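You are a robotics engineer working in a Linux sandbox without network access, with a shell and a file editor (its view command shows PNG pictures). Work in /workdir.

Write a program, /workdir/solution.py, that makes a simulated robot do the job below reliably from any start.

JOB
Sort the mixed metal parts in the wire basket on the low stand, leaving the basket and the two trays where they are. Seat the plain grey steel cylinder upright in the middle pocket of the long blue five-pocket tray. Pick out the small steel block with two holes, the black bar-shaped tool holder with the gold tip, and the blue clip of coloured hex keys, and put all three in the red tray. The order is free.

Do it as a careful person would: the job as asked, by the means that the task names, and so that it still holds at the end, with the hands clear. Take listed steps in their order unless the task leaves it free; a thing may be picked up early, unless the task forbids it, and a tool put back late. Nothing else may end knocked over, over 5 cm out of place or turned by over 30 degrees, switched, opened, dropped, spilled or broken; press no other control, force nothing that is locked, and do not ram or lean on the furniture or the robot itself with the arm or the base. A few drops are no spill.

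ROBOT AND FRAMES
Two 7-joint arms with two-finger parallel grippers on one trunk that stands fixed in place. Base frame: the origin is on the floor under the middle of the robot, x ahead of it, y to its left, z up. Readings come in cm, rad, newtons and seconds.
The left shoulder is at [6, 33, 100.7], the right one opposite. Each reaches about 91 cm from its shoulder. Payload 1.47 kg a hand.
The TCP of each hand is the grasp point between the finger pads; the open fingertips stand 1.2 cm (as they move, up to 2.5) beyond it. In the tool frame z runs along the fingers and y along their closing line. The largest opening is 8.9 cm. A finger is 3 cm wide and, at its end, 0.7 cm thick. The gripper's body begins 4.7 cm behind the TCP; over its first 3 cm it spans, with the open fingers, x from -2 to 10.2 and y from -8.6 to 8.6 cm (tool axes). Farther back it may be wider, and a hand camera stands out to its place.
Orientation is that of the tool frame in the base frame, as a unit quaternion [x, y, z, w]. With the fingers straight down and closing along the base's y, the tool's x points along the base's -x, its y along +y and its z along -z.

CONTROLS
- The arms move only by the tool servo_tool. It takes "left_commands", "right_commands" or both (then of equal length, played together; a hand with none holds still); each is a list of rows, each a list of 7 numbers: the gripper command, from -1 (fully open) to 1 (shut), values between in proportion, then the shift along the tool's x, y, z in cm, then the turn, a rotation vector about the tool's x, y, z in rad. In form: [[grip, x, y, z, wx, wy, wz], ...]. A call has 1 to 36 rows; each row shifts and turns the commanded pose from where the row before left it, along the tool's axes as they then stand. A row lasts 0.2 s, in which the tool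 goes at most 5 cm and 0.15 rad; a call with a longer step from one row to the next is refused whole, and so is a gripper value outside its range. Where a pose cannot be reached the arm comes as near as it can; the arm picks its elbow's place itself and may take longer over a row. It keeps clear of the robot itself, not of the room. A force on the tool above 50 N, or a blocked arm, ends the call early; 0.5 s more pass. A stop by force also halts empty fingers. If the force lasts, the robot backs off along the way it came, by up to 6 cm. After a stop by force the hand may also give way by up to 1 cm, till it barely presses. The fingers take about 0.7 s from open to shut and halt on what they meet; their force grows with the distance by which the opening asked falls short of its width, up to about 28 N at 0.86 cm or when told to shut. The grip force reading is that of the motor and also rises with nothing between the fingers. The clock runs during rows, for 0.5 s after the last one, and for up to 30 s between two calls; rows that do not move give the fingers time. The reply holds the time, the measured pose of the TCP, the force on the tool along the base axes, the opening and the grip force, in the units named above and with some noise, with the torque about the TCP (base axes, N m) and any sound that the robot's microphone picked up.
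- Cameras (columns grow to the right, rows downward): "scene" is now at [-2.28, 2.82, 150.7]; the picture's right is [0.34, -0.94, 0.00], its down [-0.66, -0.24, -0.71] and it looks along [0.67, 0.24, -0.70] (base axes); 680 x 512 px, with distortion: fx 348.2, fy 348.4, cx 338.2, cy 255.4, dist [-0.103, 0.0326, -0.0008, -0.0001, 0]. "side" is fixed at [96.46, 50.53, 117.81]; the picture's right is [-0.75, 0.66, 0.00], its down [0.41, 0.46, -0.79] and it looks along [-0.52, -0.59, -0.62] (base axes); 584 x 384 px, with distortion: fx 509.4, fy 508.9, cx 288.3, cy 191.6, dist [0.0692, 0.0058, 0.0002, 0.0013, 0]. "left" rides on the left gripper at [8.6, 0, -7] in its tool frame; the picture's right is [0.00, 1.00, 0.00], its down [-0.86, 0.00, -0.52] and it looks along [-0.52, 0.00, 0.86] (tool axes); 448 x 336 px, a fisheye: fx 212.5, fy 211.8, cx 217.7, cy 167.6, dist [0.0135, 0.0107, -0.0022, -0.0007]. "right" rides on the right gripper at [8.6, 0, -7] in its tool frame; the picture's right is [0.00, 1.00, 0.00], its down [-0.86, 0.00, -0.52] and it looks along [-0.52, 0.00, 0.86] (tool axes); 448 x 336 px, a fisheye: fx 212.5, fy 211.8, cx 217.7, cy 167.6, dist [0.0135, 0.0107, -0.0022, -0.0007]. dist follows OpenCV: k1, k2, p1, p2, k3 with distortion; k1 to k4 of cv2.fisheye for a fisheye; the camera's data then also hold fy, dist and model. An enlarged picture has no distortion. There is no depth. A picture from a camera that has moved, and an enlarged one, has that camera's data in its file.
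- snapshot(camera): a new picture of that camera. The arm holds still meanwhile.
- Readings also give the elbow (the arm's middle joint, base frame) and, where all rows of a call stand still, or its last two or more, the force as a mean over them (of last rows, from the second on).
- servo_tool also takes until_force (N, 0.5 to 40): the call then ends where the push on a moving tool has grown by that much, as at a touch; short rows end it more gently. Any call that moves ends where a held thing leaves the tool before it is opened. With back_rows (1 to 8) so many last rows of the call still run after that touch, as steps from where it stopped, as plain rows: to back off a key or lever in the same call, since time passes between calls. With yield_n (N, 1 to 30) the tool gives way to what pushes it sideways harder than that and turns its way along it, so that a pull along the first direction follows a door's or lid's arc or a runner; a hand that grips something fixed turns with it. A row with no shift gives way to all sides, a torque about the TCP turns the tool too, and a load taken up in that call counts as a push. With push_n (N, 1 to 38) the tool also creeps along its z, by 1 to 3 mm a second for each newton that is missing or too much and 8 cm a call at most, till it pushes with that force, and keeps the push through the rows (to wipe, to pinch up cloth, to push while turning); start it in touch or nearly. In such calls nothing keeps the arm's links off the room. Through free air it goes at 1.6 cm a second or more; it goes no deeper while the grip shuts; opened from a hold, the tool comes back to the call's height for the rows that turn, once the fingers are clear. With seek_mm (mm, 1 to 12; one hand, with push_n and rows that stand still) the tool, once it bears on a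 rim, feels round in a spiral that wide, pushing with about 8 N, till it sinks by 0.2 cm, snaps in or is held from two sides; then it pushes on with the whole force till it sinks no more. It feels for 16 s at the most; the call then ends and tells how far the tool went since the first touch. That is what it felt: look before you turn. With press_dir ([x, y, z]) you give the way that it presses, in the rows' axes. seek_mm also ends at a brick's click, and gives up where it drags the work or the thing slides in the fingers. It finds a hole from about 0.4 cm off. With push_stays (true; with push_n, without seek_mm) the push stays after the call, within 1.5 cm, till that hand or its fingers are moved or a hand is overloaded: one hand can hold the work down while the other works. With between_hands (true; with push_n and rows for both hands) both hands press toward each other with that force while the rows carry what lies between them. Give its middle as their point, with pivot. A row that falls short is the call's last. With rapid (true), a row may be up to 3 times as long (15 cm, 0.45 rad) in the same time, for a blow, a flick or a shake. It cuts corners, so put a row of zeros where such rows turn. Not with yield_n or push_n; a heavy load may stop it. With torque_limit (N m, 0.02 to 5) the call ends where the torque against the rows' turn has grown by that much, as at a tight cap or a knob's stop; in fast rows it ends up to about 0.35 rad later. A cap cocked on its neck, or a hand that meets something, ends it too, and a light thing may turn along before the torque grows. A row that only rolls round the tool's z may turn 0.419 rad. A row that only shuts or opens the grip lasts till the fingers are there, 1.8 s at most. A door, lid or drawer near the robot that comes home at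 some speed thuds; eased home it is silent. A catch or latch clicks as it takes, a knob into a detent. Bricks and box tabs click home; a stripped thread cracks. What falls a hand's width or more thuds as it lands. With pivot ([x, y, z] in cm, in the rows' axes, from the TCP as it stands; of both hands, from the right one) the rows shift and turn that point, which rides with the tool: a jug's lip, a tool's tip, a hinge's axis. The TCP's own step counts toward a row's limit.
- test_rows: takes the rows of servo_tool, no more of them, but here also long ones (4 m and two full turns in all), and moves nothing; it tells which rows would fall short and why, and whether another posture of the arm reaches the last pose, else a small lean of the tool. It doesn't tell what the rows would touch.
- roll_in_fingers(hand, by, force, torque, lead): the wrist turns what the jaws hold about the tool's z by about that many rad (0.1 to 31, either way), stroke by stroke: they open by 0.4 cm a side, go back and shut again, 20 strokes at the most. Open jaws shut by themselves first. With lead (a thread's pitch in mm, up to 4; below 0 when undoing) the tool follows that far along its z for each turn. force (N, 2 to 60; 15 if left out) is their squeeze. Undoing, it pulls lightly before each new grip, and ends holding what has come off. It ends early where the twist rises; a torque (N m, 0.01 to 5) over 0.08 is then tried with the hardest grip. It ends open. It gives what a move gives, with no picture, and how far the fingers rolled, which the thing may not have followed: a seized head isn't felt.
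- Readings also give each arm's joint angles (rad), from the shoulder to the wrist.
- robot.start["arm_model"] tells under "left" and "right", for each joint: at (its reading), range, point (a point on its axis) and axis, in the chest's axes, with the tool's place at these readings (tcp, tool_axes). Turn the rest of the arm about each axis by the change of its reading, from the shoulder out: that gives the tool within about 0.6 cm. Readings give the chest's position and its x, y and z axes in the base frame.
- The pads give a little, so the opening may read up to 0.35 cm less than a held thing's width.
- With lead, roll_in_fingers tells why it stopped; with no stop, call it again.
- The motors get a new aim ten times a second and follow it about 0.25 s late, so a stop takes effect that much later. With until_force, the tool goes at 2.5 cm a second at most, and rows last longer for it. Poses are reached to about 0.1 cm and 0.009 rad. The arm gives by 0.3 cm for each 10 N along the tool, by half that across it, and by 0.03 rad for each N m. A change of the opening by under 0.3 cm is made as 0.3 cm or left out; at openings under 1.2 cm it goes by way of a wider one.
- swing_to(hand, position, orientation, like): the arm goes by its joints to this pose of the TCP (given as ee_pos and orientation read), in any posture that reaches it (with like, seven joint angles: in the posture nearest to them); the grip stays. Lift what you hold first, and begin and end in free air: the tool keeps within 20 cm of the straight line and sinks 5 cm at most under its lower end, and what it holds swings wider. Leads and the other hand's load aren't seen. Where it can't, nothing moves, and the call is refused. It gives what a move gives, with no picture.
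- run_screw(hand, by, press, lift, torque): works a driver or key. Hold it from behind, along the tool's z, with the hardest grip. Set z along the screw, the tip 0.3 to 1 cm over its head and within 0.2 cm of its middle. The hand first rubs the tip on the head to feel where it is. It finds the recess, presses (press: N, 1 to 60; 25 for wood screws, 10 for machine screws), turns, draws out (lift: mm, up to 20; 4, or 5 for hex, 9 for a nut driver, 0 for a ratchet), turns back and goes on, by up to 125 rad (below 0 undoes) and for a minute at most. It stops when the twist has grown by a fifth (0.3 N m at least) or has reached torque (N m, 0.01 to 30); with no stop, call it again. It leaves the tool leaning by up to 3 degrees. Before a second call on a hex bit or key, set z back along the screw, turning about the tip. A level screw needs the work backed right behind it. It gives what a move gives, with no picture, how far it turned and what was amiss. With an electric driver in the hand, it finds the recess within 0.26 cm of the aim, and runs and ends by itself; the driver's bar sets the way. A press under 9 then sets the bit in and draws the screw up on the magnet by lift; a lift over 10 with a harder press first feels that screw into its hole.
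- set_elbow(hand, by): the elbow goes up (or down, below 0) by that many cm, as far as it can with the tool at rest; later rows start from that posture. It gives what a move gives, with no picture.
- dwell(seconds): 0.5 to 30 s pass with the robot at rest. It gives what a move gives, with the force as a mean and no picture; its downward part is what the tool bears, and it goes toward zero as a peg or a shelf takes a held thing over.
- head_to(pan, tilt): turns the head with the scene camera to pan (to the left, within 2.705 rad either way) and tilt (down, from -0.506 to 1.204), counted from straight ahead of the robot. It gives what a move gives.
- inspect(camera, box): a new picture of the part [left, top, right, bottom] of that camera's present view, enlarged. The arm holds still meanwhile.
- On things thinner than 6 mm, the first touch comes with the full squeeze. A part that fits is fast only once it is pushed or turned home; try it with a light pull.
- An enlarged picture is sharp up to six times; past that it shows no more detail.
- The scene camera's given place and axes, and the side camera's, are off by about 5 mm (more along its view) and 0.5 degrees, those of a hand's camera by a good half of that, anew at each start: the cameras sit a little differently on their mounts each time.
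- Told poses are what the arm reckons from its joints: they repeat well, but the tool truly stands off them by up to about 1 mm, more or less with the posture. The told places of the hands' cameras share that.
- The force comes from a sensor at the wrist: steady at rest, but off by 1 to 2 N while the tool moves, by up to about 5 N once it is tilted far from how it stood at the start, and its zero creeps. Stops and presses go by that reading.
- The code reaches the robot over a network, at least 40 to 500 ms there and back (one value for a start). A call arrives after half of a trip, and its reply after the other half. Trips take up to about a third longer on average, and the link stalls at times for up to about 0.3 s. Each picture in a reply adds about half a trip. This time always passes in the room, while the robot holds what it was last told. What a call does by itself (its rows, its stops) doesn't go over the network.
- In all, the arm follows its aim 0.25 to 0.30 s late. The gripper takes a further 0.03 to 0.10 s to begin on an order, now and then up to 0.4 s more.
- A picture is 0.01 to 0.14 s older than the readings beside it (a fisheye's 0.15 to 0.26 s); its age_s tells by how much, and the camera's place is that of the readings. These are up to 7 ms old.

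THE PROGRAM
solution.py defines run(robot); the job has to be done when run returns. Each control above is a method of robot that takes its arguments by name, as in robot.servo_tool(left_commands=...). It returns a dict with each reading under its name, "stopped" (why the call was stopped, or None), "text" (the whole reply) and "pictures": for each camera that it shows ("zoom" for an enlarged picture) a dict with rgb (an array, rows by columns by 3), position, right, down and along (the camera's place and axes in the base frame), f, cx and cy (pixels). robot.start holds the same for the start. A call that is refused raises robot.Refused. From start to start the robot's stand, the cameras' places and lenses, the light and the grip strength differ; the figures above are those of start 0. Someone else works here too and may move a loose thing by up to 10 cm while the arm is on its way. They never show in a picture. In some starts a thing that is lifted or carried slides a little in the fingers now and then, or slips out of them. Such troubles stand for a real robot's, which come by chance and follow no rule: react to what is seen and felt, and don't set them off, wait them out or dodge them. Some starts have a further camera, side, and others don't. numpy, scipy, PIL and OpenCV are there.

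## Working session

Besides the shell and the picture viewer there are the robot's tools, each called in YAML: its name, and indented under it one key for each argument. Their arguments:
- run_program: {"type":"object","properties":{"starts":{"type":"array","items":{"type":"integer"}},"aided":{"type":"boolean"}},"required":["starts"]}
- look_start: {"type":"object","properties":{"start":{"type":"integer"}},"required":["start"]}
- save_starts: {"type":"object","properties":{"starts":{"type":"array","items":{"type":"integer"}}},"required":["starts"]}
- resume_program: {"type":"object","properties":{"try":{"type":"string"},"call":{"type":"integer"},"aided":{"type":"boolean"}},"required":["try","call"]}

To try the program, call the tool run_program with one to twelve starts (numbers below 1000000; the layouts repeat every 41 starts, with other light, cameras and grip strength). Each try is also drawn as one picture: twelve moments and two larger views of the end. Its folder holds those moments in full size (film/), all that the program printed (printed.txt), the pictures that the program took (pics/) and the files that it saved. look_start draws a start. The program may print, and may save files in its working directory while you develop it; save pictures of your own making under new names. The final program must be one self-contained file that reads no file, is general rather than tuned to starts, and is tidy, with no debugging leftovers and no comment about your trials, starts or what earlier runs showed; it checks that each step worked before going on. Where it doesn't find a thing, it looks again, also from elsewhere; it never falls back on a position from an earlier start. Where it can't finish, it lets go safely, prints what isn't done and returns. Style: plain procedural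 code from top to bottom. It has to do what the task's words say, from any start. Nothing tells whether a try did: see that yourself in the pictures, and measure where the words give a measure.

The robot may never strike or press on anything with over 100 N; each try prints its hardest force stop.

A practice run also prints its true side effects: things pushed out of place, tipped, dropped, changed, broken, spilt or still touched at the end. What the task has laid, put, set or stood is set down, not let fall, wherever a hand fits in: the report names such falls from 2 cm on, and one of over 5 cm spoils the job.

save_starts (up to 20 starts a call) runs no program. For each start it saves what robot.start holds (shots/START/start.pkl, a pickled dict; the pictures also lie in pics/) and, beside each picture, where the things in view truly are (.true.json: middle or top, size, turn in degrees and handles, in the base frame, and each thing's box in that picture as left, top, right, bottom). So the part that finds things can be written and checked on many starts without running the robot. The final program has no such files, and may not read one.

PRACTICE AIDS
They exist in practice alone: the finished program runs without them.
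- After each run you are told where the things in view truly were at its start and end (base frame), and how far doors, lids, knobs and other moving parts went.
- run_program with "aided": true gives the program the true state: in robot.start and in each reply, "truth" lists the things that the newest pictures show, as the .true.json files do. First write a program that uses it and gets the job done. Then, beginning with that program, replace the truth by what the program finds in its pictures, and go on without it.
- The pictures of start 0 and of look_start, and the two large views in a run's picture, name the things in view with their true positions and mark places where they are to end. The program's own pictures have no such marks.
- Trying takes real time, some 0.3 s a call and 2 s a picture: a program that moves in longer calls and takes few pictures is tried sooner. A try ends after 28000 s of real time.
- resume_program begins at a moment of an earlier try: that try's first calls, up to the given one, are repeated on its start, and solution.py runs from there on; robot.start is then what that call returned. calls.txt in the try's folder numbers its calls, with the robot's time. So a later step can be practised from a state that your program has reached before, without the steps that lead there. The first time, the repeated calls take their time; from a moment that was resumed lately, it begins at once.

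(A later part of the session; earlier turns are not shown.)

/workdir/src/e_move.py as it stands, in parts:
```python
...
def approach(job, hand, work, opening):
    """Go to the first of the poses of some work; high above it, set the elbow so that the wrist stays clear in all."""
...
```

run_program:
  starts: [6,7,8,9,10,11,13,14]
  aided: true

```text
start 6: the program ran to its end; ended at 517 s after 262 calls; force stops 0; side effects: none; picture: runs/015_start6/film.png
truly, at the start (base frame, cm): steel blank middle [67.7, 20.7, 56.8], turned 135.0 degrees; blue tray third pocket top [75.0, 2.7, 54.2], turned -135.0 degrees; spare chuck jaw middle [63.4, 2.3, 54.7], turned 135.0 degrees; reject tray middle [82.0, -4.2, 55.8], turned -135.0 degrees; turning tool holder middle [62.1, 13.7, 55.0], turned 135.0 degrees; hex key set middle [73.3, 12.3, 55.2], turned 135.0 degrees; bright parts basket middle [74.0, 3.1, 64.1], turned 135.0 degrees; pocket tray middle [75.0, 2.7, 54.6], turned -135.0 degrees; stand mat middle [71.8, 9.9, 52.7], its own corners [[109.8, 5.3, 53.1], [69.7, 44.7, 48.4], [36.8, 11.5, 47.6], [76.1, -27.8, 53.1]], 96% lying open
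truly, at the end (base frame, cm): steel blank middle [75.0, 2.7, 57.2], turned 105.0 degrees; blue tray third pocket top [75.0, 2.7, 54.2], turned -135.0 degrees; spare chuck jaw middle [80.2, -9.0, 55.1], turned 135.0 degrees; reject tray middle [81.6, -3.7, 55.8], turned -136.0 degrees; turning tool holder middle [80.8, -5.2, 55.3], turned 127.0 degrees; hex key set middle [82.3, -0.5, 55.6], turned -143.0 degrees
as was asked; the commanded pose now lies on the row's line, as far along as the tool got 371.6
    in hand holder [ 2.28 -0.03  4.5 ] planned [2.54 0.03 4.28] tilt 4 F [-0.5, 0.0, -4.0] J [0.604, 1.299, -0.002, 1.257, 1.058, 0.11, -1.208]
t=399.8 survey red (u-10.1 v0.6 z2.0 az-135 t0) blue (u-0.9 v0.5 z0.8 az-135 t0) in tray {'keys': [2.8, 1.7, 1.5], 'block': [-4.8, -2.8, 1.0]}
t=399.8 holder right final cost 3.66 pick (u5.4 v-4.2 z3.3 az45 t31) place (u-10.1 v-4.9 z5.3 az37 t21) drop 0.0
    posture [ 2.2  2.2  1.8  1.1  0.5 -0.3 -1.  -1.6 -2.  -2.4 -2.7  2.2  2.2  2.2] [np.float64(-0.21), np.float64(-0.08), np.float64(0.04), np.float64(0.13), np.float64(0.2), np.float64(0.27), np.float64(0.35), np.float64(0.44), np.float64(0.55), np.float64(0.68), np.float64(0.83), np.float64(-0.37), np.float64(-0.55), np.float64(-0.73)] 0
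    J [0.616, 1.246, -0.026, 1.297, 1.011, 0.129, -1.15]
    in hand holder [2.34 0.01 4.09] planned [2.42 0.   4.13] tilt 0 F [-0.9, 0.2, -3.9] J [0.604, 1.325, -0.007, 1.229, 0.988, 0.117, -1.143]
    in hand holder [ 2.35 -0.06  4.18] planned [2.34 0.01 4.09] tilt 10 F [-0.9, 0.0, -4.1] J [0.508, 1.421, -0.372, 0.869, 0.756, 0.616, -0.71]
   moved holder (u-10.6 v-1.0 z2.4 az37 t-10) -> (u-10.6 v-1.2 z1.5 az37 t0) tilt 0
t=446.6 survey red (u-10.1 v0.6 z2.0 az-136 t0) blue (u-0.9 v0.5 z0.8 az-135 t0) in tray {'keys': [2.7, 1.7, 1.5], 'block': [-4.8, -2.9, 1.0], 'holder': [-1.8, -0.6, 1.2]}
t=446.6 cylinder left final cost 0.55 pick (u17.1 v8.0 z5.2 az45 t27) place (u-0.9 v0.5 z5.6 az15 t27) drop 0.0
    posture [0.2 0.  0.1 0.4 0.9 1.3 1.6 0.5 1.  1.5 1.6] [np.float64(-0.33), np.float64(-0.17), np.float64(-0.0), np.float64(0.18), np.float64(0.37), np.float64(0.56), np.float64(0.75), np.float64(-0.47), np.float64(-0.59), np.float64(-0.7), np.float64(-0.8)] 10
    J [0.876, 1.199, -0.649, 1.649, 0.407, 0.318, 1.033]
    in hand cylinder [-1.12 -0.1   1.83] planned [-1.   -0.    1.97] tilt 0 F [0.5, 0.2, -6.7] J [0.852, 1.265, -0.627, 1.599, 0.412, 0.297, 1.052]
    in hand cylinder [-1.13 -0.07  1.82] planned [-1.12 -0.1   1.83] tilt 0 F [0.4, 0.1, -6.9] J [0.735, 1.489, -0.513, 0.916, 0.234, 0.492, 0.826]
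    in hand cylinder [-1.17 -0.04  1.81] planned [-1.13 -0.07  1.82] tilt 1 F [0.5, 0.3, -6.9] J [0.723, 1.508, -0.513, 0.88, 0.229, 0.508, 0.833]
t=511.6 survey red (u-10.1 v0.6 z2.0 az-136 t0) blue (u-0.9 v0.4 z0.8 az-135 t0) in tray {'keys': [2.7, 1.8, 1.5], 'block': [-4.7, -2.8, 1.0], 'holder': [-1.7, -0.5, 1.1]}
Not done: []

start 7: the program ran to its end; ended at 421 s after 209 calls; force stops 0; side effects: none; picture: runs/015_start7/film.png
truly, at the start (base frame, cm): steel blank middle [64.1, 17.2, 56.8], turned 135.0 degrees; blue tray third pocket top [71.5, -0.8, 54.2], turned -135.0 degrees; spare chuck jaw middle [59.9, -1.2, 54.7], turned 135.0 degrees; reject tray middle [78.5, -7.8, 55.8], turned -135.0 degrees; turning tool holder middle [58.6, 10.2, 55.0], turned 135.0 degrees; hex key set middle [69.8, 8.7, 55.2], turned 135.0 degrees; bright parts basket middle [70.5, -0.5, 64.1], turned 135.0 degrees; stand mat middle [68.3, 6.4, 52.7], its own corners [[106.3, 1.7, 53.1], [66.1, 41.2, 48.4], [33.3, 7.9, 47.6], [72.6, -31.3, 53.1]], 96% lying open; pocket tray middle [71.5, -0.8, 54.6], turned -135.0 degrees
truly, at the end (base frame, cm): steel blank middle [71.4, -0.8, 57.2], turned 135.0 degrees; blue tray third pocket top [71.4, -0.8, 54.2], turned -135.0 degrees; spare chuck jaw middle [77.1, -13.4, 55.1], turned 135.0 degrees; reject tray middle [78.5, -7.8, 55.8], turned -135.0 degrees; turning tool holder middle [77.6, -9.4, 55.4], turned 135.0 degrees; hex key set middle [78.7, -4.2, 55.6], turned 45.0 degrees
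1.1  1.2] [np.float64(-0.52), np.float64(-0.34), np.float64(-0.17), np.float64(-0.01), np.float64(0.13), np.float64(0.27), np.float64(0.41), np.float64(0.54), np.float64(0.68), np.float64(0.82), np.float64(-0.7), np.float64(-0.88)] 0
    J [0.482, 1.325, -0.372, 1.114, 1.068, 0.564, -1.215]
   moved block (u-11.6 v-4.5 z1.3 az45 t0) -> (u-13.8 v-4.5 z1.3 az45 t0) tilt 0
t=298.1 survey red (u-10.8 v0.5 z2.0 az-135 t0) blue (u-0.9 v0.5 z0.8 az-135 t0) in tray {'keys': [2.7, 2.4, 1.5], 'block': [-4.9, -3.0, 1.0]}
t=298.1 holder right final cost 2.23 pick (u16.0 v-5.2 z3.3 az45 t19) place (u-11.4 v-5.1 z5.3 az45 t9) drop 0.0
    posture [ 1.5  1.2  0.7  0.3 -0.  -0.3 -0.4 -0.5 -0.5 -0.4 -0.4  1.8  2.1] [np.float64(-0.53), np.float64(-0.38), np.float64(-0.24), np.float64(-0.11), np.float64(0.0), np.float64(0.11), np.float64(0.23), np.float64(0.35), np.float64(0.48), np.float64(0.62), np.float64(0.77), np.float64(-0.69), np.float64(-0.85)] 0
    J [1.014, 1.105, -0.312, 1.593, 1.094, 0.265, -0.908]
    in hand holder [3.36 0.07 3.58] planned [3.25 0.   3.48] tilt 0 F [0.4, 0.1, -3.3] J [0.977, 1.169, -0.265, 1.541, 1.098, 0.229, -0.925]
    in hand holder [ 3.35 -0.01  3.58] planned [3.36 0.07 3.58] tilt 10 F [0.3, -0.2, -3.6] J [0.532, 1.393, -0.527, 0.904, 0.78, 0.866, -0.838]
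   moved holder (u-11.3 v-1.3 z2.4 az45 t-10) -> (u-11.3 v-1.4 z1.5 az45 t0) tilt 0
t=354.1 survey red (u-10.9 v0.5 z2.0 az-135 t0) blue (u-0.9 v0.5 z0.8 az-135 t0) in tray {'keys': [2.6, 2.5, 1.5], 'block': [-5.0, -2.9, 1.0], 'holder': [-1.9, -0.4, 1.2]}
t=354.1 cylinder left final cost 0.50 pick (u17.0 v8.0 z5.1 az-45 t15) place (u-0.9 v0.5 z5.5 az-45 t15) drop 0.0
    posture [-1.8 -2.7 -3.4 -3.8 -3.7 -1.2 -0.4  0.6  1.5  2.1  2.2  2.2] [np.float64(0.29), np.float64(0.42), np.float64(0.55), np.float64(0.68), np.float64(0.81), np.float64(0.15), np.float64(0.01), np.float64(-0.14), np.float64(-0.3), np.float64(-0.46), np.float64(-0.63), np.float64(-0.8)] 9
    J [0.499, 0.965, -0.232, 1.728, 0.951, 0.356, -1.276]
    in hand cylinder [-0.55  0.04  2.04] planned [-0.54 -0.    2.01] tilt 0 F [-0.5, 0.0, -7.6] J [0.466, 1.03, -0.19, 1.684, 0.958, 0.319, -1.293]
    in hand cylinder [-0.42 -0.04  1.93] planned [-0.55  0.04  2.04] tilt 0 F [-0.3, 0.4, -7.5] J [0.658, 1.424, -0.382, 0.902, 0.698, 0.67, -0.653]
t=415.8 survey red (u-10.8 v0.5 z2.0 az-135 t0) blue (u-0.9 v0.4 z0.8 az-135 t0) in tray {'keys': [2.7, 2.4, 1.5], 'block': [-4.9, -3.0, 1.0], 'holder': [-1.9, -0.5, 1.2]}
Not done: []

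start 8: the program ran to its end; ended at 373 s after 182 calls; force stops 0; side effects: none; picture: runs/015_start8/film.png
truly, at the start (base frame, cm): steel blank middle [60.6, 20.7, 56.8], turned 135.0 degrees; blue tray third pocket top [67.9, 2.7, 54.2], turned -135.0 degrees; spare chuck jaw middle [56.4, 2.3, 54.7], turned 135.0 degrees; reject tray middle [75.0, -4.2, 55.8], turned -135.0 degrees; turning tool holder middle [55.0, 13.7, 55.0], turned 135.0 degrees; hex key set middle [66.2, 12.3, 55.2], turned 135.0 degrees; bright parts basket middle [67.0, 3.1, 64.1], turned 135.0 degrees; pocket tray middle [67.9, 2.7, 54.6], turned -135.0 degrees; stand mat middle [64.7, 9.9, 52.7], its own corners [[102.7, 5.3, 53.1], [62.6, 44.7, 48.4], [29.8, 11.5, 47.6], [69.1, -27.8, 53.1]], 96% lying open
truly, at the end (base frame, cm): steel blank middle [67.9, 2.8, 57.2], turned 135.0 degrees; blue tray third pocket top [67.9, 2.8, 54.2], turned -135.0 degrees; spare chuck jaw middle [73.4, -9.7, 55.1], turned 136.0 degrees; reject tray middle [74.8, -4.1, 55.8], turned -134.0 degrees; turning tool holder middle [74.3, -5.3, 55.4], turned 136.0 degrees; hex key set middle [75.1, -0.4, 55.6], turned 46.0 degrees
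    posture [ 1.4  1.2  0.6 -0.3 -1.4 -2.6 -3.9 -4.4 -4.4 -4.4 -4.4  1.4] [np.float64(-0.62), np.float64(-0.45), np.float64(-0.28), np.float64(-0.12), np.float64(0.03), np.float64(0.16), np.float64(0.28), np.float64(0.41), np.float64(0.53), np.float64(0.66), np.float64(0.8), np.float64(-0.8)] 0
    J [0.656, 1.283, -0.476, 1.257, 1.269, 0.553, -1.286]
   moved block (u-11.7 v-4.5 z1.3 az45 t0) -> (u-13.6 v-4.5 z1.3 az46 t0) tilt 0
t=250.7 survey red (u-10.7 v0.5 z2.0 az-134 t0) blue (u-0.9 v0.5 z0.8 az-135 t0) in tray {'keys': [2.9, 2.4, 1.5], 'block': [-5.1, -2.8, 1.0]}
t=250.7 holder right final cost 2.40 pick (u16.0 v-5.2 z3.2 az45 t15) place (u-11.3 v-4.3 z5.2 az46 t5) drop 0.0
    posture [2.9 2.7 2.5 2.2 2.1 2.  2.  2.1 2.2 2.  1.7 2.7] [np.float64(-0.68), np.float64(-0.53), np.float64(-0.38), np.float64(-0.24), np.float64(-0.1), np.float64(0.03), np.float64(0.16), np.float64(0.3), np.float64(0.44), np.float64(0.59), np.float64(0.75), np.float64(-0.84)] 5
    J [0.735, 1.045, 0.023, 1.648, -0.049, 0.195, 0.005]
    in hand holder [ 3.58 -0.02  3.14] planned [3.49 0.   3.19] tilt 0 F [-0.1, -0.2, -3.7] J [0.737, 1.117, 0.021, 1.602, -0.051, 0.166, 0.007]
    in hand holder [ 3.53 -0.    3.14] planned [ 3.58 -0.02  3.14] tilt 10 F [-0.2, -0.1, -3.4] J [0.304, 1.293, 0.093, 0.976, -0.075, 0.801, -0.421]
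   moved holder (u-11.1 v-0.7 z2.5 az46 t-10) -> (u-11.1 v-0.8 z1.5 az46 t0) tilt 0
t=309.1 survey red (u-10.6 v0.5 z2.0 az-134 t0) blue (u-0.9 v0.5 z0.8 az-135 t0) in tray {'keys': [2.9, 2.4, 1.5], 'block': [-4.9, -2.8, 1.0], 'holder': [-1.3, -0.5, 1.2]}
t=309.1 cylinder left final cost 0.33 pick (u17.1 v8.0 z4.8 az-45 t0) place (u-0.9 v0.5 z5.2 az-45 t-0) drop 0.0
    posture [3.1 2.8 2.8 3.1 3.7 3.9 4.2 4.5 4.7 5.  5.2] [np.float64(0.34), np.float64(0.51), np.float64(0.68), np.float64(0.84), np.float64(0.17), np.float64(-0.0), np.float64(-0.18), np.float64(-0.35), np.float64(-0.52), np.float64(-0.69), np.float64(-0.85)] 0
    J [-0.012, 0.922, 0.232, 1.768, -0.403, 0.503, -0.3]
    in hand cylinder [ 0.13 -0.02  1.8 ] planned [ 0.   -0.    1.76] tilt 0 F [-0.3, 0.0, -7.7] J [-0.016, 0.991, 0.232, 1.73, -0.443, 0.476, -0.278]
    in hand cylinder [0.04 0.   1.81] planned [ 0.13 -0.02  1.8 ] tilt 0 F [0.0, -0.1, -7.6] J [0.326, 1.393, 0.269, 0.862, -0.337, 0.927, -0.206]
t=367.6 survey red (u-10.6 v0.5 z2.0 az-134 t0) blue (u-0.9 v0.5 z0.8 az-135 t0) in tray {'keys': [2.9, 2.4, 1.5], 'block': [-5.0, -2.9, 1.0], 'holder': [-1.3, -0.5, 1.2]}
Not done: []

start 9: the program ran to its end; ended at 597 s after 309 calls; force stops 0; side effects: none; picture: runs/015_start9/film.png
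truly, at the start (base frame, cm): steel blank middle [67.7, 13.7, 56.8], turned 135.0 degrees; blue tray third pocket top [75.0, -4.3, 54.2], turned -135.0 degrees; spare chuck jaw middle [63.4, -4.7, 54.7], turned 135.0 degrees; reject tray middle [82.0, -11.3, 55.8], turned -135.0 degrees; turning tool holder middle [62.1, 6.7, 55.0], turned 135.0 degrees; hex key set middle [73.3, 5.2, 55.2], turned 135.0 degrees; bright parts basket middle [74.0, -4.0, 64.1], turned 135.0 degrees; pocket tray middle [75.0, -4.3, 54.6], turned -135.0 degrees; stand mat middle [71.8, 2.9, 52.7], its own corners [[109.8, -1.8, 53.1], [69.7, 37.7, 48.4], [36.8, 4.4, 47.6], [76.1, -34.9, 53.1]], 96% lying open
truly, at the end (base frame, cm): steel blank middle [75.1, -4.3, 57.2], turned 130.0 degrees; blue tray third pocket top [75.1, -4.3, 54.2], turned -135.0 degrees; spare chuck jaw middle [80.4, -16.6, 55.1], turned 135.0 degrees; reject tray middle [82.0, -11.1, 55.8], turned -136.0 degrees; turning tool holder middle [81.1, -12.6, 55.4], turned 131.0 degrees; hex key set middle [82.1, -7.6, 55.6], turned -136.0 degrees
 line, as far along as the tool got 456.5
    in hand holder [ 2.96 -0.03  3.64] planned [ 2.95 -0.06  3.65] tilt 0 F [0.2, 0.5, -3.6] J [0.637, 1.21, -0.236, 1.36, 0.721, 0.417, -0.845]
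t=486.7 survey red (u-10.8 v0.6 z2.0 az-135 t0) blue (u-0.9 v0.5 z0.8 az-135 t0) in tray {'keys': [2.6, 2.5, 1.5], 'block': [-4.9, -2.8, 1.0]}
t=486.7 holder right final cost 2.90 pick (u5.4 v-5.7 z3.3 az45 t27) place (u-11.0 v-4.9 z5.3 az41 t17) drop 0.0
    posture [ 1.9  1.5  1.   0.4 -0.2 -0.8 -1.4 -1.9 -2.3 -2.6 -2.9  2.3  2.6  2.8
  2.8] [np.float64(-0.16), np.float64(-0.02), np.float64(0.1), np.float64(0.2), np.float64(0.28), np.float64(0.35), np.float64(0.43), np.float64(0.52), np.float64(0.63), np.float64(0.76), np.float64(0.9), np.float64(-0.32), np.float64(-0.49), np.float64(-0.68), np.float64(-0.85)] 0
    J [0.452, 1.119, 0.058, 1.515, 0.998, 0.11, -1.293]
    in hand holder [ 2.67 -0.04  3.93] planned [2.7  0.   3.95] tilt 0 F [0.1, 0.1, -3.8] J [0.424, 1.196, 0.099, 1.459, 0.986, 0.075, -1.316]
    in hand holder [ 2.75 -0.01  3.92] planned [ 2.67 -0.04  3.93] tilt 10 F [-0.1, 0.6, -3.7] J [0.377, 1.384, -0.325, 0.892, 0.693, 0.702, -0.859]
   moved holder (u-11.0 v-1.0 z2.4 az41 t-10) -> (u-11.1 v-1.2 z1.5 az41 t0) tilt 0
t=536.7 survey red (u-10.6 v0.7 z2.0 az-136 t0) blue (u-0.9 v0.5 z0.8 az-135 t0) in tray {'keys': [2.5, 2.4, 1.5], 'block': [-5.0, -2.9, 1.0], 'holder': [-1.9, -0.5, 1.2]}
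t=536.7 cylinder right final cost 0.57 pick (u17.0 v8.0 z5.2 az45 t31) place (u-0.9 v0.5 z5.6 az45 t31) drop 0.0
    posture [0.5 0.8 1.2 1.8 2.6 3.4 3.4 3.6 3.7 0.4 0.4 0.4] [np.float64(-0.28), np.float64(-0.14), np.float64(-0.02), np.float64(0.1), np.float64(0.2), np.float64(0.32), np.float64(0.45), np.float64(0.59), np.float64(0.74), np.float64(-0.43), np.float64(-0.6), np.float64(-0.78)] 4
    J [0.524, 1.388, 0.176, 1.038, -0.185, 0.188, -0.105]
    in hand cylinder [-2.02 -0.03  3.3 ] planned [-1.14 -0.    1.9 ] tilt 0 F [-0.5, -1.2, 0.1] J [0.529, 1.484, 0.18, 0.941, -0.182, 0.192, -0.119]
    in hand cylinder [-2.21 -0.04  3.39] planned [-2.02 -0.03  3.3 ] tilt 0 F [0.2, 0.7, -7.3] J [0.098, 1.391, 0.391, 1.152, -0.248, 0.178, -0.466]
    in hand cylinder [-2.09  0.05  3.39] planned [-2.21 -0.04  3.39] tilt 0 F [0.2, 0.7, -7.0] J [0.093, 1.353, 0.391, 1.182, -0.246, 0.185, -0.459]
t=591.4 survey red (u-10.7 v0.6 z2.0 az-136 t0) blue (u-1.0 v0.5 z0.8 az-135 t0) in tray {'keys': [2.5, 2.4, 1.5], 'block': [-5.0, -2.8, 1.0], 'holder': [-1.8, -0.4, 1.2]}
Not done: []

start 10: the program ran to its end; ended at 388 s after 210 calls; force stops 0; side effects: none; picture: runs/015_start10/film.png
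truly, at the start (base frame, cm): steel blank middle [67.7, 20.7, 56.8], turned 135.0 degrees; blue tray third pocket top [75.0, 2.7, 54.2], turned -135.0 degrees; spare chuck jaw middle [63.4, 2.3, 54.7], turned 135.0 degrees; reject tray middle [82.0, -4.2, 55.8], turned -135.0 degrees; turning tool holder middle [62.1, 13.7, 55.0], turned 135.0 degrees; hex key set middle [73.3, 12.3, 55.2], turned 135.0 degrees; bright parts basket middle [74.0, 3.1, 64.1], turned 135.0 degrees; pocket tray middle [75.0, 2.7, 54.6], turned -135.0 degrees; stand mat middle [71.8, 9.9, 52.7], its own corners [[109.8, 5.3, 53.1], [69.7, 44.7, 48.4], [36.8, 11.5, 47.6], [76.1, -27.8, 53.1]], 96% lying open
truly, at the end (base frame, cm): steel blank middle [75.1, 2.7, 57.2], turned 105.0 degrees; blue tray third pocket top [75.0, 2.7, 54.2], turned -135.0 degrees; spare chuck jaw middle [80.4, -9.7, 55.1], turned 134.0 degrees; reject tray middle [81.9, -4.2, 55.8], turned -136.0 degrees; turning tool holder middle [80.9, -5.9, 55.4], turned 126.0 degrees; hex key set middle [82.0, -0.7, 55.6], turned -136.0 degrees
(0.16), np.float64(0.29), np.float64(0.42), np.float64(0.55), np.float64(0.68), np.float64(0.83), np.float64(-0.12), np.float64(-0.28), np.float64(-0.45), np.float64(-0.63), np.float64(-0.82)] 0
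    J [0.309, 1.354, 0.061, 1.051, 0.426, 0.342, -0.831]
   moved block (u-11.6 v-4.5 z1.3 az44 t0) -> (u-13.5 v-4.5 z1.3 az44 t0) tilt 0
t=275.2 survey red (u-10.7 v0.4 z2.0 az-136 t0) blue (u-0.9 v0.5 z0.8 az-135 t0) in tray {'keys': [2.6, 2.5, 1.5], 'block': [-4.9, -2.9, 1.0]}
t=275.2 holder right final cost 3.45 pick (u16.0 v-5.1 z3.3 az45 t31) place (u-10.6 v-5.1 z5.3 az36 t21) drop 0.0
    posture [ 1.   0.3 -0.4 -1.  -1.6 -2.  -2.4 -2.6 -2.8 -3.   1.6  1.9  1.9  1.9
  1.9  1.9] [np.float64(0.02), np.float64(0.07), np.float64(0.11), np.float64(0.15), np.float64(0.21), np.float64(0.28), np.float64(0.39), np.float64(0.52), np.float64(0.68), np.float64(0.85), np.float64(-0.05), np.float64(-0.15), np.float64(-0.28), np.float64(-0.44), np.float64(-0.61), np.float64(-0.79)] 11
    J [0.67, 1.182, 0.133, 1.497, 0.752, -0.11, -0.869]
    in hand holder [ 2.33 -0.01  4.13] planned [2.42 0.   4.13] tilt 0 F [1.1, 0.0, -2.8] J [0.665, 1.262, 0.141, 1.431, 0.724, -0.119, -0.857]
    in hand holder [ 2.39 -0.06  4.26] planned [ 2.33 -0.01  4.13] tilt 10 F [0.6, 0.2, -3.3] J [0.442, 1.391, -0.234, 0.897, 0.581, 0.56, -0.635]
   moved holder (u-11.2 v-1.3 z2.4 az36 t-10) -> (u-11.1 v-1.5 z1.5 az36 t0) tilt 0
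t=326.0 survey red (u-10.7 v0.4 z2.0 az-136 t0) blue (u-0.9 v0.5 z0.8 az-135 t0) in tray {'keys': [2.6, 2.5, 1.5], 'block': [-4.8, -2.8, 1.0], 'holder': [-1.9, -0.4, 1.2]}
t=326.0 cylinder left final cost 0.55 pick (u16.9 v8.0 z5.2 az45 t27) place (u-0.9 v0.5 z5.6 az15 t27) drop 0.0
    posture [0.4 0.2 0.3 0.6 1.  1.5 1.6 0.6 1.1 1.6 1.7] [np.float64(-0.33), np.float64(-0.17), np.float64(0.0), np.float64(0.19), np.float64(0.38), np.float64(0.57), np.float64(0.75), np.float64(-0.47), np.float64(-0.59), np.float64(-0.7), np.float64(-0.81)] 10
    J [0.867, 1.199, -0.646, 1.635, 0.403, 0.333, 1.033]
    in hand cylinder [-1.    0.09  1.88] planned [-1.   -0.    1.97] tilt 0 F [0.3, 0.2, -7.6] J [0.848, 1.264, -0.623, 1.588, 0.408, 0.314, 1.052]
    in hand cylinder [-1.01  0.02  1.9 ] planned [-1.    0.09  1.88] tilt 0 F [0.1, 0.3, -7.6] J [0.737, 1.485, -0.513, 0.922, 0.234, 0.487, 0.831]
t=382.9 survey red (u-10.7 v0.4 z2.0 az-136 t0) blue (u-0.9 v0.4 z0.8 az-135 t0) in tray {'keys': [2.5, 2.4, 1.5], 'block': [-4.9, -2.9, 1.0], 'holder': [-2.0, -0.5, 1.2]}
Not done: []

start 11: the program ran to its end; ended at 400 s after 210 calls; force stops 0; side effects: none; picture: runs/015_start11/film.png
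truly, at the start (base frame, cm): steel blank middle [64.1, 17.2, 56.8], turned 135.0 degrees; blue tray third pocket top [71.5, -0.8, 54.2], turned -135.0 degrees; spare chuck jaw middle [59.9, -1.2, 54.7], turned 135.0 degrees; reject tray middle [78.5, -7.8, 55.8], turned -135.0 degrees; turning tool holder middle [58.6, 10.2, 55.0], turned 135.0 degrees; hex key set middle [69.8, 8.7, 55.2], turned 135.0 degrees; stand mat middle [68.3, 6.4, 52.7], its own corners [[106.3, 1.7, 53.1], [66.1, 41.2, 48.4], [33.3, 7.9, 47.6], [72.6, -31.3, 53.1]], 96% lying open; bright parts basket middle [70.5, -0.5, 64.1], turned 135.0 degrees; pocket tray middle [71.5, -0.8, 54.6], turned -135.0 degrees
truly, at the end (base frame, cm): steel blank middle [71.4, -0.8, 57.2], turned 135.0 degrees; blue tray third pocket top [71.5, -0.8, 54.2], turned -135.0 degrees; spare chuck jaw middle [77.3, -13.2, 55.1], turned 136.0 degrees; reject tray middle [78.6, -7.7, 55.8], turned -134.0 degrees; turning tool holder middle [77.6, -9.3, 55.4], turned 136.0 degrees; hex key set middle [78.7, -4.1, 55.6], turned 46.0 degrees
4 -4.4  1.   1.1] [np.float64(-0.5), np.float64(-0.32), np.float64(-0.15), np.float64(0.0), np.float64(0.15), np.float64(0.29), np.float64(0.42), np.float64(0.56), np.float64(0.7), np.float64(0.85), np.float64(-0.68), np.float64(-0.86)] 0
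    J [0.473, 1.325, -0.354, 1.108, 1.023, 0.555, -1.192]
   moved block (u-11.7 v-4.3 z1.3 az45 t0) -> (u-13.8 v-4.2 z1.3 az46 t0) tilt 0
t=284.4 survey red (u-10.8 v0.6 z2.0 az-134 t0) blue (u-0.9 v0.5 z0.8 az-135 t0) in tray {'keys': [2.7, 2.3, 1.5], 'block': [-4.9, -2.9, 1.0]}
t=284.4 holder right final cost 2.50 pick (u16.0 v-5.6 z3.3 az45 t19) place (u-11.5 v-5.3 z5.3 az46 t9) drop 0.0
    posture [ 1.3  0.9  0.4  0.  -0.3 -0.5 -0.7 -0.7 -0.7 -0.6 -0.5  1.6  1.8] [np.float64(-0.51), np.float64(-0.36), np.float64(-0.22), np.float64(-0.1), np.float64(0.01), np.float64(0.12), np.float64(0.24), np.float64(0.36), np.float64(0.49), np.float64(0.63), np.float64(0.78), np.float64(-0.66), np.float64(-0.83)] 12
    J [1.185, 1.176, -0.532, 1.578, 1.377, 0.41, -1.026]
    in hand holder [3.54 0.02 3.66] planned [ 3.62 -0.    3.61] tilt 0 F [0.1, -0.1, -3.6] J [1.166, 1.241, -0.513, 1.524, 1.407, 0.4, -1.04]
    in hand holder [3.54 0.1  3.67] planned [3.54 0.02 3.66] tilt 10 F [-0.2, 0.1, -3.4] J [0.604, 1.442, -0.714, 0.899, 1.002, 0.935, -0.918]
   moved holder (u-11.4 v-1.2 z2.4 az46 t-10) -> (u-11.3 v-1.3 z1.5 az46 t0) tilt 0
t=338.1 survey red (u-10.8 v0.6 z2.0 az-134 t0) blue (u-0.9 v0.5 z0.8 az-135 t0) in tray {'keys': [2.7, 2.4, 1.5], 'block': [-4.8, -2.8, 1.0], 'holder': [-1.9, -0.4, 1.2]}
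t=338.1 cylinder left final cost 0.50 pick (u17.0 v8.0 z5.1 az-45 t15) place (u-0.9 v0.5 z5.5 az-45 t15) drop 0.0
    posture [-1.8 -2.6 -3.4 -3.7 -3.7 -1.2 -0.3  0.7  1.6  2.2  2.2  2.2] [np.float64(0.28), np.float64(0.41), np.float64(0.54), np.float64(0.67), np.float64(0.8), np.float64(0.14), np.float64(0.0), np.float64(-0.15), np.float64(-0.31), np.float64(-0.48), np.float64(-0.65), np.float64(-0.82)] 9
    J [0.513, 0.969, -0.25, 1.724, 0.981, 0.365, -1.3]
    in hand cylinder [-0.52 -0.02  2.01] planned [-0.54 -0.    2.01] tilt 0 F [0.1, 0.6, -7.2] J [0.478, 1.031, -0.206, 1.682, 0.988, 0.33, -1.321]
    in hand cylinder [-0.53 -0.06  2.03] planned [-0.52 -0.02  2.01] tilt 0 F [0.0, 0.5, -7.4] J [0.668, 1.428, -0.403, 0.904, 0.726, 0.672, -0.67]
t=395.5 survey red (u-10.8 v0.6 z2.0 az-134 t0) blue (u-0.9 v0.5 z0.8 az-135 t0) in tray {'keys': [2.7, 2.4, 1.5], 'block': [-4.9, -2.9, 1.0], 'holder': [-1.9, -0.4, 1.2]}
Not done: []

start 13: the program ran to its end; ended at 610 s after 312 calls; force stops 0; side effects: reject tray was pushed out of place; feed tray was pushed out of place; picture: runs/015_start13/film.png
truly, at the start (base frame, cm): steel blank middle [67.7, 13.7, 56.8], turned 135.0 degrees; blue tray third pocket top [75.0, -4.3, 54.2], turned -135.0 degrees; spare chuck jaw middle [63.4, -4.7, 54.7], turned 135.0 degrees; reject tray middle [82.0, -11.3, 55.8], turned -135.0 degrees; turning tool holder middle [62.1, 6.7, 55.0], turned 135.0 degrees; hex key set middle [73.3, 5.2, 55.2], turned 135.0 degrees; bright parts basket middle [74.0, -4.0, 64.1], turned 135.0 degrees; pocket tray middle [75.0, -4.3, 54.6], turned -135.0 degrees; stand mat middle [71.8, 2.9, 52.7], its own corners [[109.8, -1.8, 53.1], [69.7, 37.7, 48.4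], [36.8, 4.4, 47.6], [76.1, -34.9, 53.1]], 96% lying open
truly, at the end (base frame, cm): steel blank middle [81.1, -14.2, 57.2], turned 66.0 degrees; blue tray third pocket top [81.1, -14.2, 54.2], turned -169.0 degrees; spare chuck jaw middle [79.2, -21.1, 56.4], turned 101.0 degrees; reject tray middle [84.6, -20.9, 55.8], turned -169.0 degrees; turning tool holder middle [76.5, -8.6, 55.0], turned 105.0 degrees; hex key set middle [87.0, -20.0, 55.6], turned -169.0 degrees
 4.7 4.7 4.7 0.9 1.  1.1] [np.float64(-0.26), np.float64(-0.13), np.float64(-0.02), np.float64(0.09), np.float64(0.18), np.float64(0.28), np.float64(0.39), np.float64(0.52), np.float64(0.67), np.float64(0.83), np.float64(-0.42), np.float64(-0.58), np.float64(-0.76)] 4
   tilted block (u-15.7 v-8.4 z2.7 az11 t0) 32
    J [0.527, 1.312, 0.152, 1.168, -0.136, 0.136, -0.131]
   tilted block (u-15.7 v-8.4 z2.7 az11 t0) 32
    in hand cylinder [-0.43  0.03  3.06] planned [-0.42 -0.    3.04] tilt 0 F [-1.7, 2.3, -5.6] J [0.527, 1.396, 0.161, 1.084, -0.136, 0.14, -0.143]
   tilted block (u-15.7 v-8.4 z2.7 az11 t0) 32
    in hand cylinder [-0.65  0.05  3.27] planned [-0.43  0.03  3.06] tilt 1 F [-0.9, 1.8, -5.8] J [0.602, 1.522, -0.574, 0.881, 0.222, 0.473, 0.909]
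   tilted block (u-15.7 v-8.4 z2.6 az11 t0) 32
   tilted block (u-15.7 v-8.4 z2.6 az11 t0) 32
   tilted block (u-15.7 v-8.4 z2.6 az11 t0) 32
   tilted block (u-15.7 v-8.4 z2.6 az11 t0) 32
t=547.8 survey red (u-19.4 v-4.5 z2.0 az-169 t0) blue (u-12.2 v-2.2 z0.8 az-169 t0) in tray {'keys': [2.4, 0.4, 1.5], 'block': [-5.3, 0.8, 2.3]}
t=547.8 holder right final cost 10.38 pick (u-5.1 v-2.5 z3.3 az13 t31) place (u-17.2 v-5.7 z7.2 az11 t26) drop 0.0
    posture [-1.1 -2.  -2.8 -3.6 -4.  -3.9 -3.8 -3.7 -3.6 -0.2  0.7  1.3  1.2  1.1] [np.float64(-0.14), np.float64(-0.06), np.float64(0.02), np.float64(0.11), np.float64(0.23), np.float64(0.37), np.float64(0.52), np.float64(0.7), np.float64(0.87), np.float64(-0.23), np.float64(-0.32), np.float64(-0.44), np.float64(-0.58), np.float64(-0.74)] 11
   tilted block (u-15.7 v-8.4 z2.6 az11 t0) 32
    J [0.583, 1.344, -0.272, 1.213, 0.813, 0.113, -0.431]
   tilted block (u-15.7 v-8.4 z2.7 az11 t0) 32
    in hand holder [-0.72 -0.07  2.43] planned [-0.67  0.    2.28] tilt 0 F [-1.7, 1.9, -1.7] J [0.567, 1.424, -0.264, 1.134, 0.792, 0.106, -0.405]
   tilted block (u-15.7 v-8.4 z2.7 az11 t0) 32
    in hand holder [-0.66 -0.01  2.43] planned [-0.72 -0.07  2.43] tilt 5 F [-1.3, 1.7, -2.0] J [0.394, 1.367, -0.384, 0.988, 0.724, 0.433, -0.405]
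Trouble: the tool holder met something on its way into the tray stopped in row 3 (right hand): the force on the tool changed by as much as was asked; the commanded pose now lies on the row's line, as far along as the tool got 583.4
   tilted block (u-15.7 v-8.4 z2.7 az11 t0) 32
    in hand holder [-0.64  0.    2.5 ] planned [-0.66 -0.01  2.43] tilt 1 F [-1.8, 2.4, -2.0] J [0.545, 1.401, -0.22, 1.15, 0.75, 0.093, -0.424]
Not done: ['holder']

start 14: the program ran to its end; ended at 505 s after 241 calls; force stops 0; side effects: none; picture: runs/015_start14/film.png
truly, at the start (base frame, cm): steel blank middle [67.7, 20.7, 56.8], turned 135.0 degrees; blue tray third pocket top [75.0, 2.7, 54.2], turned -135.0 degrees; spare chuck jaw middle [63.4, 2.3, 54.7], turned 135.0 degrees; reject tray middle [82.0, -4.2, 55.8], turned -135.0 degrees; turning tool holder middle [62.1, 13.7, 55.0], turned 135.0 degrees; hex key set middle [73.3, 12.3, 55.2], turned 135.0 degrees; bright parts basket middle [74.0, 3.1, 64.1], turned 135.0 degrees; pocket tray middle [75.0, 2.7, 54.6], turned -135.0 degrees
truly, at the end (base frame, cm): steel blank middle [75.1, 2.7, 57.2], turned 105.0 degrees; blue tray third pocket top [75.0, 2.7, 54.2], turned -135.0 degrees; spare chuck jaw middle [80.7, -10.0, 55.1], turned 136.0 degrees; reject tray middle [82.1, -4.3, 55.8], turned -134.0 degrees; turning tool holder middle [81.1, -6.1, 55.4], turned 133.0 degrees; hex key set middle [82.0, -1.0, 55.6], turned -134.0 degrees
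.094, -0.117, 1.536, 0.208, 0.527, -2.157]
    in hand holder [0.22 0.06 2.28] planned [0.23 0.07 2.28] tilt 0 F [0.2, 0.4, -3.3] J [0.415, 1.232, -0.127, 1.223, 0.187, 0.702, -2.131]
t=376.9 survey red (u-10.9 v0.5 z2.0 az-134 t0) blue (u-0.9 v0.5 z0.8 az-135 t0) in tray {'keys': [2.3, 2.4, 1.5], 'block': [-5.1, -2.8, 1.0]}
t=376.9 holder right final cost 3.59 pick (u11.4 v-2.6 z3.3 az45 t35) place (u-11.3 v-5.0 z5.3 az42 t25) drop 0.0
    posture [ 1.3  0.7 -0.  -0.9 -1.7 -2.4 -3.  -3.4 -3.7 -4.  -4.2  1.6  1.6  1.6
  1.6  1.6] [np.float64(0.01), np.float64(0.09), np.float64(0.14), np.float64(0.17), np.float64(0.2), np.float64(0.24), np.float64(0.28), np.float64(0.36), np.float64(0.47), np.float64(0.61), np.float64(0.77), np.float64(-0.1), np.float64(-0.24), np.float64(-0.41), np.float64(-0.6), np.float64(-0.79)] 0
    J [0.548, 1.272, 0.208, 1.351, 0.695, -0.101, -0.948]
    in hand holder [ 2.03 -0.02  4.25] planned [2.13 0.   4.28] tilt 0 F [-0.2, 0.1, -3.3] J [0.546, 1.351, 0.213, 1.283, 0.665, -0.105, -0.935]
    in hand holder [ 2.13 -0.03  4.17] planned [ 2.03 -0.02  4.25] tilt 10 F [-0.4, 0.0, -3.3] J [0.363, 1.379, -0.108, 0.93, 0.576, 0.485, -0.829]
   moved holder (u-11.4 v-1.3 z2.9 az42 t-10) -> (u-11.4 v-1.5 z1.5 az43 t0) tilt 0
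t=431.5 survey red (u-10.9 v0.5 z2.0 az-134 t0) blue (u-0.9 v0.4 z0.8 az-135 t0) in tray {'keys': [2.3, 2.4, 1.5], 'block': [-5.1, -2.8, 1.0], 'holder': [-2.0, -0.5, 1.2]}
t=431.5 cylinder left final cost 0.55 pick (u16.9 v8.0 z5.2 az45 t27) place (u-0.9 v0.4 z5.6 az15 t27) drop 0.0
    posture [0.4 0.2 0.3 0.6 1.  1.5 1.6 0.7 1.2 1.6 1.6] [np.float64(-0.33), np.float64(-0.18), np.float64(-0.0), np.float64(0.18), np.float64(0.37), np.float64(0.56), np.float64(0.75), np.float64(-0.47), np.float64(-0.59), np.float64(-0.71), np.float64(-0.81)] 9
    J [0.808, 1.154, -0.581, 1.649, 0.218, 0.309, 1.161]
    in hand cylinder [-1.03  0.    1.92] planned [-1.   -0.    1.97] tilt 0 F [-0.6, -0.2, -7.2] J [0.787, 1.223, -0.564, 1.6, 0.227, 0.29, 1.176]
    in hand cylinder [-1.15 -0.01  1.96] planned [-1.03  0.    1.92] tilt 0 F [-0.5, -0.2, -7.2] J [0.684, 1.471, -0.424, 0.899, 0.08, 0.499, 0.901]
    in hand cylinder [-1.06  0.02  2.  ] planned [-1.15 -0.01  1.96] tilt 0 F [-0.4, 0.1, -6.8] J [0.677, 1.491, -0.424, 0.869, 0.079, 0.508, 0.904]
t=499.3 survey red (u-10.9 v0.5 z2.0 az-134 t0) blue (u-0.9 v0.4 z0.8 az-135 t0) in tray {'keys': [2.3, 2.4, 1.5], 'block': [-5.1, -3.0, 1.0], 'holder': [-2.1, -0.5, 1.2]}
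Not done: []
```

```bash
cd /workdir
grep -v -E "posture|np.float|^    J|tilted" runs/015_start13/printed.txt | sed 's/ J \[.*//; s/the commanded pose.*\(got\|one\)//' | cut -c1-200 | head -50; for s in 6 7 8 9 10 11 14; do echo == $s; grep -E "Trouble|!!" runs/015_start$s/printed.txt | sed 's/the commanded pose.*\(got\|one\)//'| cut -c1-200; done
```

```text
t=31.4 survey red (u-10.8 v0.5 z2.0 az-135 t0) blue (u-0.9 v0.5 z0.8 az-135 t0) in tray {}
t=31.4 keys left relay cost 0.50 pick (u7.3 v6.0 z3.6 az-45 t15) place (u8.6 v5.8 z3.6 az15 t15) drop 0.0
    in hand keys [-0.21  0.02  2.08] planned [-0.32 -0.    2.18] tilt 0 F [-1.1, 0.1, -1.1]
    in hand keys [-0.13  0.02  2.1 ] planned [-0.21  0.02  2.08] tilt 0 F [-0.3, -0.3, -1.9]
t=87.3 survey red (u-10.8 v0.5 z2.0 az-135 t0) blue (u-0.9 v0.5 z0.8 az-135 t0) in tray {}
t=87.3 keys right final cost -0.10 pick (u11.0 v2.2 z3.7 az15 t35) place (u-10.5 v-1.6 z4.0 az45 t35) drop 0.0
    in hand keys [ 1.28 -0.03  5.81] planned [2.48 0.   4.56] tilt 0 F [-1.8, 2.9, 1.9]
   moved blue (u-0.9 v0.5 z0.8 az-135 t0) -> (u-12.3 v-2.3 z0.8 az-169 t0) tilt 0
   moved red (u-10.8 v0.5 z2.0 az-135 t0) -> (u-19.4 v-4.5 z2.0 az-169 t0) tilt 0
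    in hand keys [-0.13 -0.08  6.56] planned [ 1.28 -0.03  5.81] tilt 20 F [-2.6, 3.4, 2.7]
Trouble: the hex key clip met something on its way into the tray stopped in row 5 (right hand): the force on the tool changed by as much as was asked;  118.7
    in hand keys [-0.39 -0.18  6.73] planned [-0.13 -0.08  6.56] tilt 24 F [-1.9, 2.9, 1.3]
   moved keys (u-8.0 v4.5 z0.4 az-165 t0) -> (u-8.6 v5.2 z1.4 az-164 t0) tilt 0
t=144.6 survey red (u-19.4 v-4.5 z2.0 az-169 t0) blue (u-12.3 v-2.3 z0.8 az-169 t0) in tray {}
t=144.6 keys right final cost 2.54 pick (u-6.4 v1.1 z4.2 az16 t27) place (u-17.8 v-5.9 z5.1 az11 t27) drop 0.6
    in hand keys [ 2.89 -0.02  4.53] planned [2.87 0.   4.61] tilt 0 F [-1.4, 2.0, -0.5]
    in hand keys [ 2.88 -0.08  4.54] planned [ 2.89 -0.02  4.53] tilt 0 F [-1.3, 1.9, -0.5]
   moved keys (u-20.4 v-2.1 z2.9 az-169 t0) -> (u-20.4 v-2.2 z1.8 az-169 t0) tilt 0
t=190.5 survey red (u-19.4 v-4.5 z2.0 az-169 t0) blue (u-12.3 v-2.3 z0.8 az-169 t0) in tray {'keys': [2.4, 0.4, 1.5]}
t=199.1 survey red (u-19.4 v-4.5 z2.0 az-169 t0) blue (u-12.3 v-2.3 z0.8 az-169 t0) in tray {'keys': [2.4, 0.4, 1.5]}
t=207.8 survey red (u-19.4 v-4.5 z2.0 az-169 t0) blue (u-12.3 v-2.3 z0.8 az-169 t0) in tray {'keys': [2.4, 0.4, 1.5]}
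t=207.8 block right final cost 11.36 pick (u7.0 v-6.3 z3.2 az45 t23) place (u-16.8 v-6.6 z6.5 az11 t23) drop 0.0
    in hand block [-2.66 -0.06  1.41] planned [-2.57 -0.    1.46] tilt 4 F [-1.4, 1.6, -0.9]
    in hand block [-2.69 -0.05  1.47] planned [-2.66 -0.06  1.41] tilt 4 F [-1.0, 1.6, -0.9]
   moved block (u-15.9 v-8.0 z4.0 az11 t0) -> (u-15.7 v-8.3 z2.7 az11 t0) tilt 34
t=255.4 survey red (u-19.4 v-4.5 z2.0 az-169 t0) blue (u-12.3 v-2.3 z0.8 az-169 t0) in tray {'keys': [2.4, 0.4, 1.5], 'block': [-5.2, 0.9, 2.4]}
t=264.6 survey red (u-19.4 v-4.5 z2.0 az-169 t0) blue (u-12.3 v-2.3 z0.8 az-169 t0) in tray {'keys': [2.4, 0.4, 1.5], 'block': [-5.2, 0.9, 2.4]}
t=273.6 survey red (u-19.4 v-4.5 z2.0 az-169 t0) blue (u-12.3 v-2.3 z0.8 az-169 t0) in tray {'keys': [2.4, 0.4, 1.5], 'block': [-5.2, 0.9, 2.4]}
t=273.6 holder right final cost 9.94 pick (u15.9 v-1.6 z3.3 az45 t31) place (u-17.2 v-5.7 z7.2 az11 t26) drop 0.0
    in hand holder [-0.69 -0.06  2.05] planned [-0.67  0.    2.28] tilt 0 F [-1.7, 2.2, -2.3]
    in hand holder [-0.76 -0.03  2.11] planned [-0.69 -0.06  2.05] tilt 5 F [-1.0, 1.8, -2.2]
Trouble: the tool holder met something on its way into the tray stopped in row 2 (right hand): the force on the tool changed by as much as was asked;  315.3
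    in hand holder [-0.79 -0.01  2.13] planned [-0.76 -0.03  2.11] tilt 1 F [-1.4, 2.2, -2.2]
t=341.6 survey red (u-19.4 v-4.5 z2.0 az-169 t0) blue (u-12.3 v-2.3 z0.8 az-169 t0) in tray {'keys': [2.4, 0.4, 1.5], 'block': [-5.3, 0.9, 2.4]}
t=341.6 holder right final cost 9.88 pick (u-4.8 v-2.0 z3.3 az15 t31) place (u-17.3 v-5.7 z7.2 az11 t26) drop 0.0
    in hand holder [-0.69 -0.03  2.31] planned [-0.67  0.    2.28] tilt 0 F [-1.4, 2.1, -2.2]
    in hand holder [-0.78 -0.02  2.59] planned [-0.69 -0.03  2.31] tilt 4 F [-1.1, 1.9, -2.4]
Trouble: the tool holder met something on its way into the tray stopped in row 12 (right hand): the force on the tool changed by as much as was asked;  373.3
    in hand holder [-0.84 -0.05  2.6 ] planned [-0.78 -0.02  2.59] tilt 0 F [-1.2, 2.2, -2.1]
t=401.8 survey red (u-19.4 v-4.5 z2.0 az-169 t0) blue (u-12.3 v-2.3 z0.8 az-169 t0) in tray {'keys': [2.4, 0.4, 1.5], 'block': [-5.3, 0.9, 2.4]}
t=401.8 holder right final cost 9.88 pick (u-4.7 v-2.0 z3.3 az15 t31) place (u-17.2 v-5.7 z7.2 az11 t26) drop 0.0
    in hand holder [-0.62 -0.05  2.36] planned [-0.67 -0.    2.28] tilt 0 F [-1.4, 2.3, -2.2]
    in hand holder [-0.79 -0.04  2.64] planned [-0.62 -0.05  2.36] tilt 5 F [-1.1, 1.9, -2.5]
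Trouble: the tool holder met something on its way into the tray stopped in row 3 (right hand): the force on the tool changed by as much as was asked;  434.8
    in hand holder [-0.79 -0.06  2.56] planned [-0.79 -0.04  2.64] tilt 0 F [-1.4, 2.1, -1.9]
t=462.6 survey red (u-19.5 v-4.4 z2.0 az-169 t0) blue (u-12.3 v-2.3 z0.8 az-169 t0) in tray {'keys': [2.4, 0.6, 1.5], 'block': [-5.4, 1.0, 2.4]}
t=462.6 holder right final cost 9.88 pick (u-4.7 v-2.0 z3.3 az15 t31) place (u-17.2 v-5.5 z7.2 az11 t26) drop 0.0
    in hand holder [-0.59 -0.05  2.33] planned [-0.67 -0.    2.28] tilt 0 F [-1.4, 2.3, -1.9]
Trouble: the tool holder has slipped from the fingers stopped in row 4 (right hand): the held thing left the tool;  484.1
   moved holder (u-5.1 v-1.5 z9.7 az15 t0) -> (u-5.4 v-2.0 z1.1 az13 t0) tilt 0
== 6
Trouble: the hex key clip has slipped from the fingers stopped in row 15 (left hand): the held thing left the tool;  61.5
Trouble: the tool holder met something on its way into the tray stopped in row 3 (right hand): the force on the tool changed by as much as was asked;  318.3
Trouble: the tool holder has slipped from the fingers
Trouble: the tool holder met something on its way into the tray stopped in row 3 (right hand): the force on the tool changed by as much as was asked;  371.6
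== 7
== 8
== 9
Trouble: the hex key clip has slipped from the fingers stopped in row 3 (right hand): the held thing left the tool;  113.2
Trouble: the steel block has slipped from the fingers stopped in row 3 (right hand): the held thing left the tool;  263.3
Trouble: the tool holder has slipped from the fingers stopped in row 5 (right hand): the held thing left the tool;  379.0
Trouble: the tool holder has slipped from the fingers stopped in row 3 (right hand): the held thing left the tool;  411.3
Trouble: the tool holder met something on its way into the tray stopped in row 11 (right hand): the force on the tool changed by as much as was asked;  456.5
== 10
== 11
== 14
```

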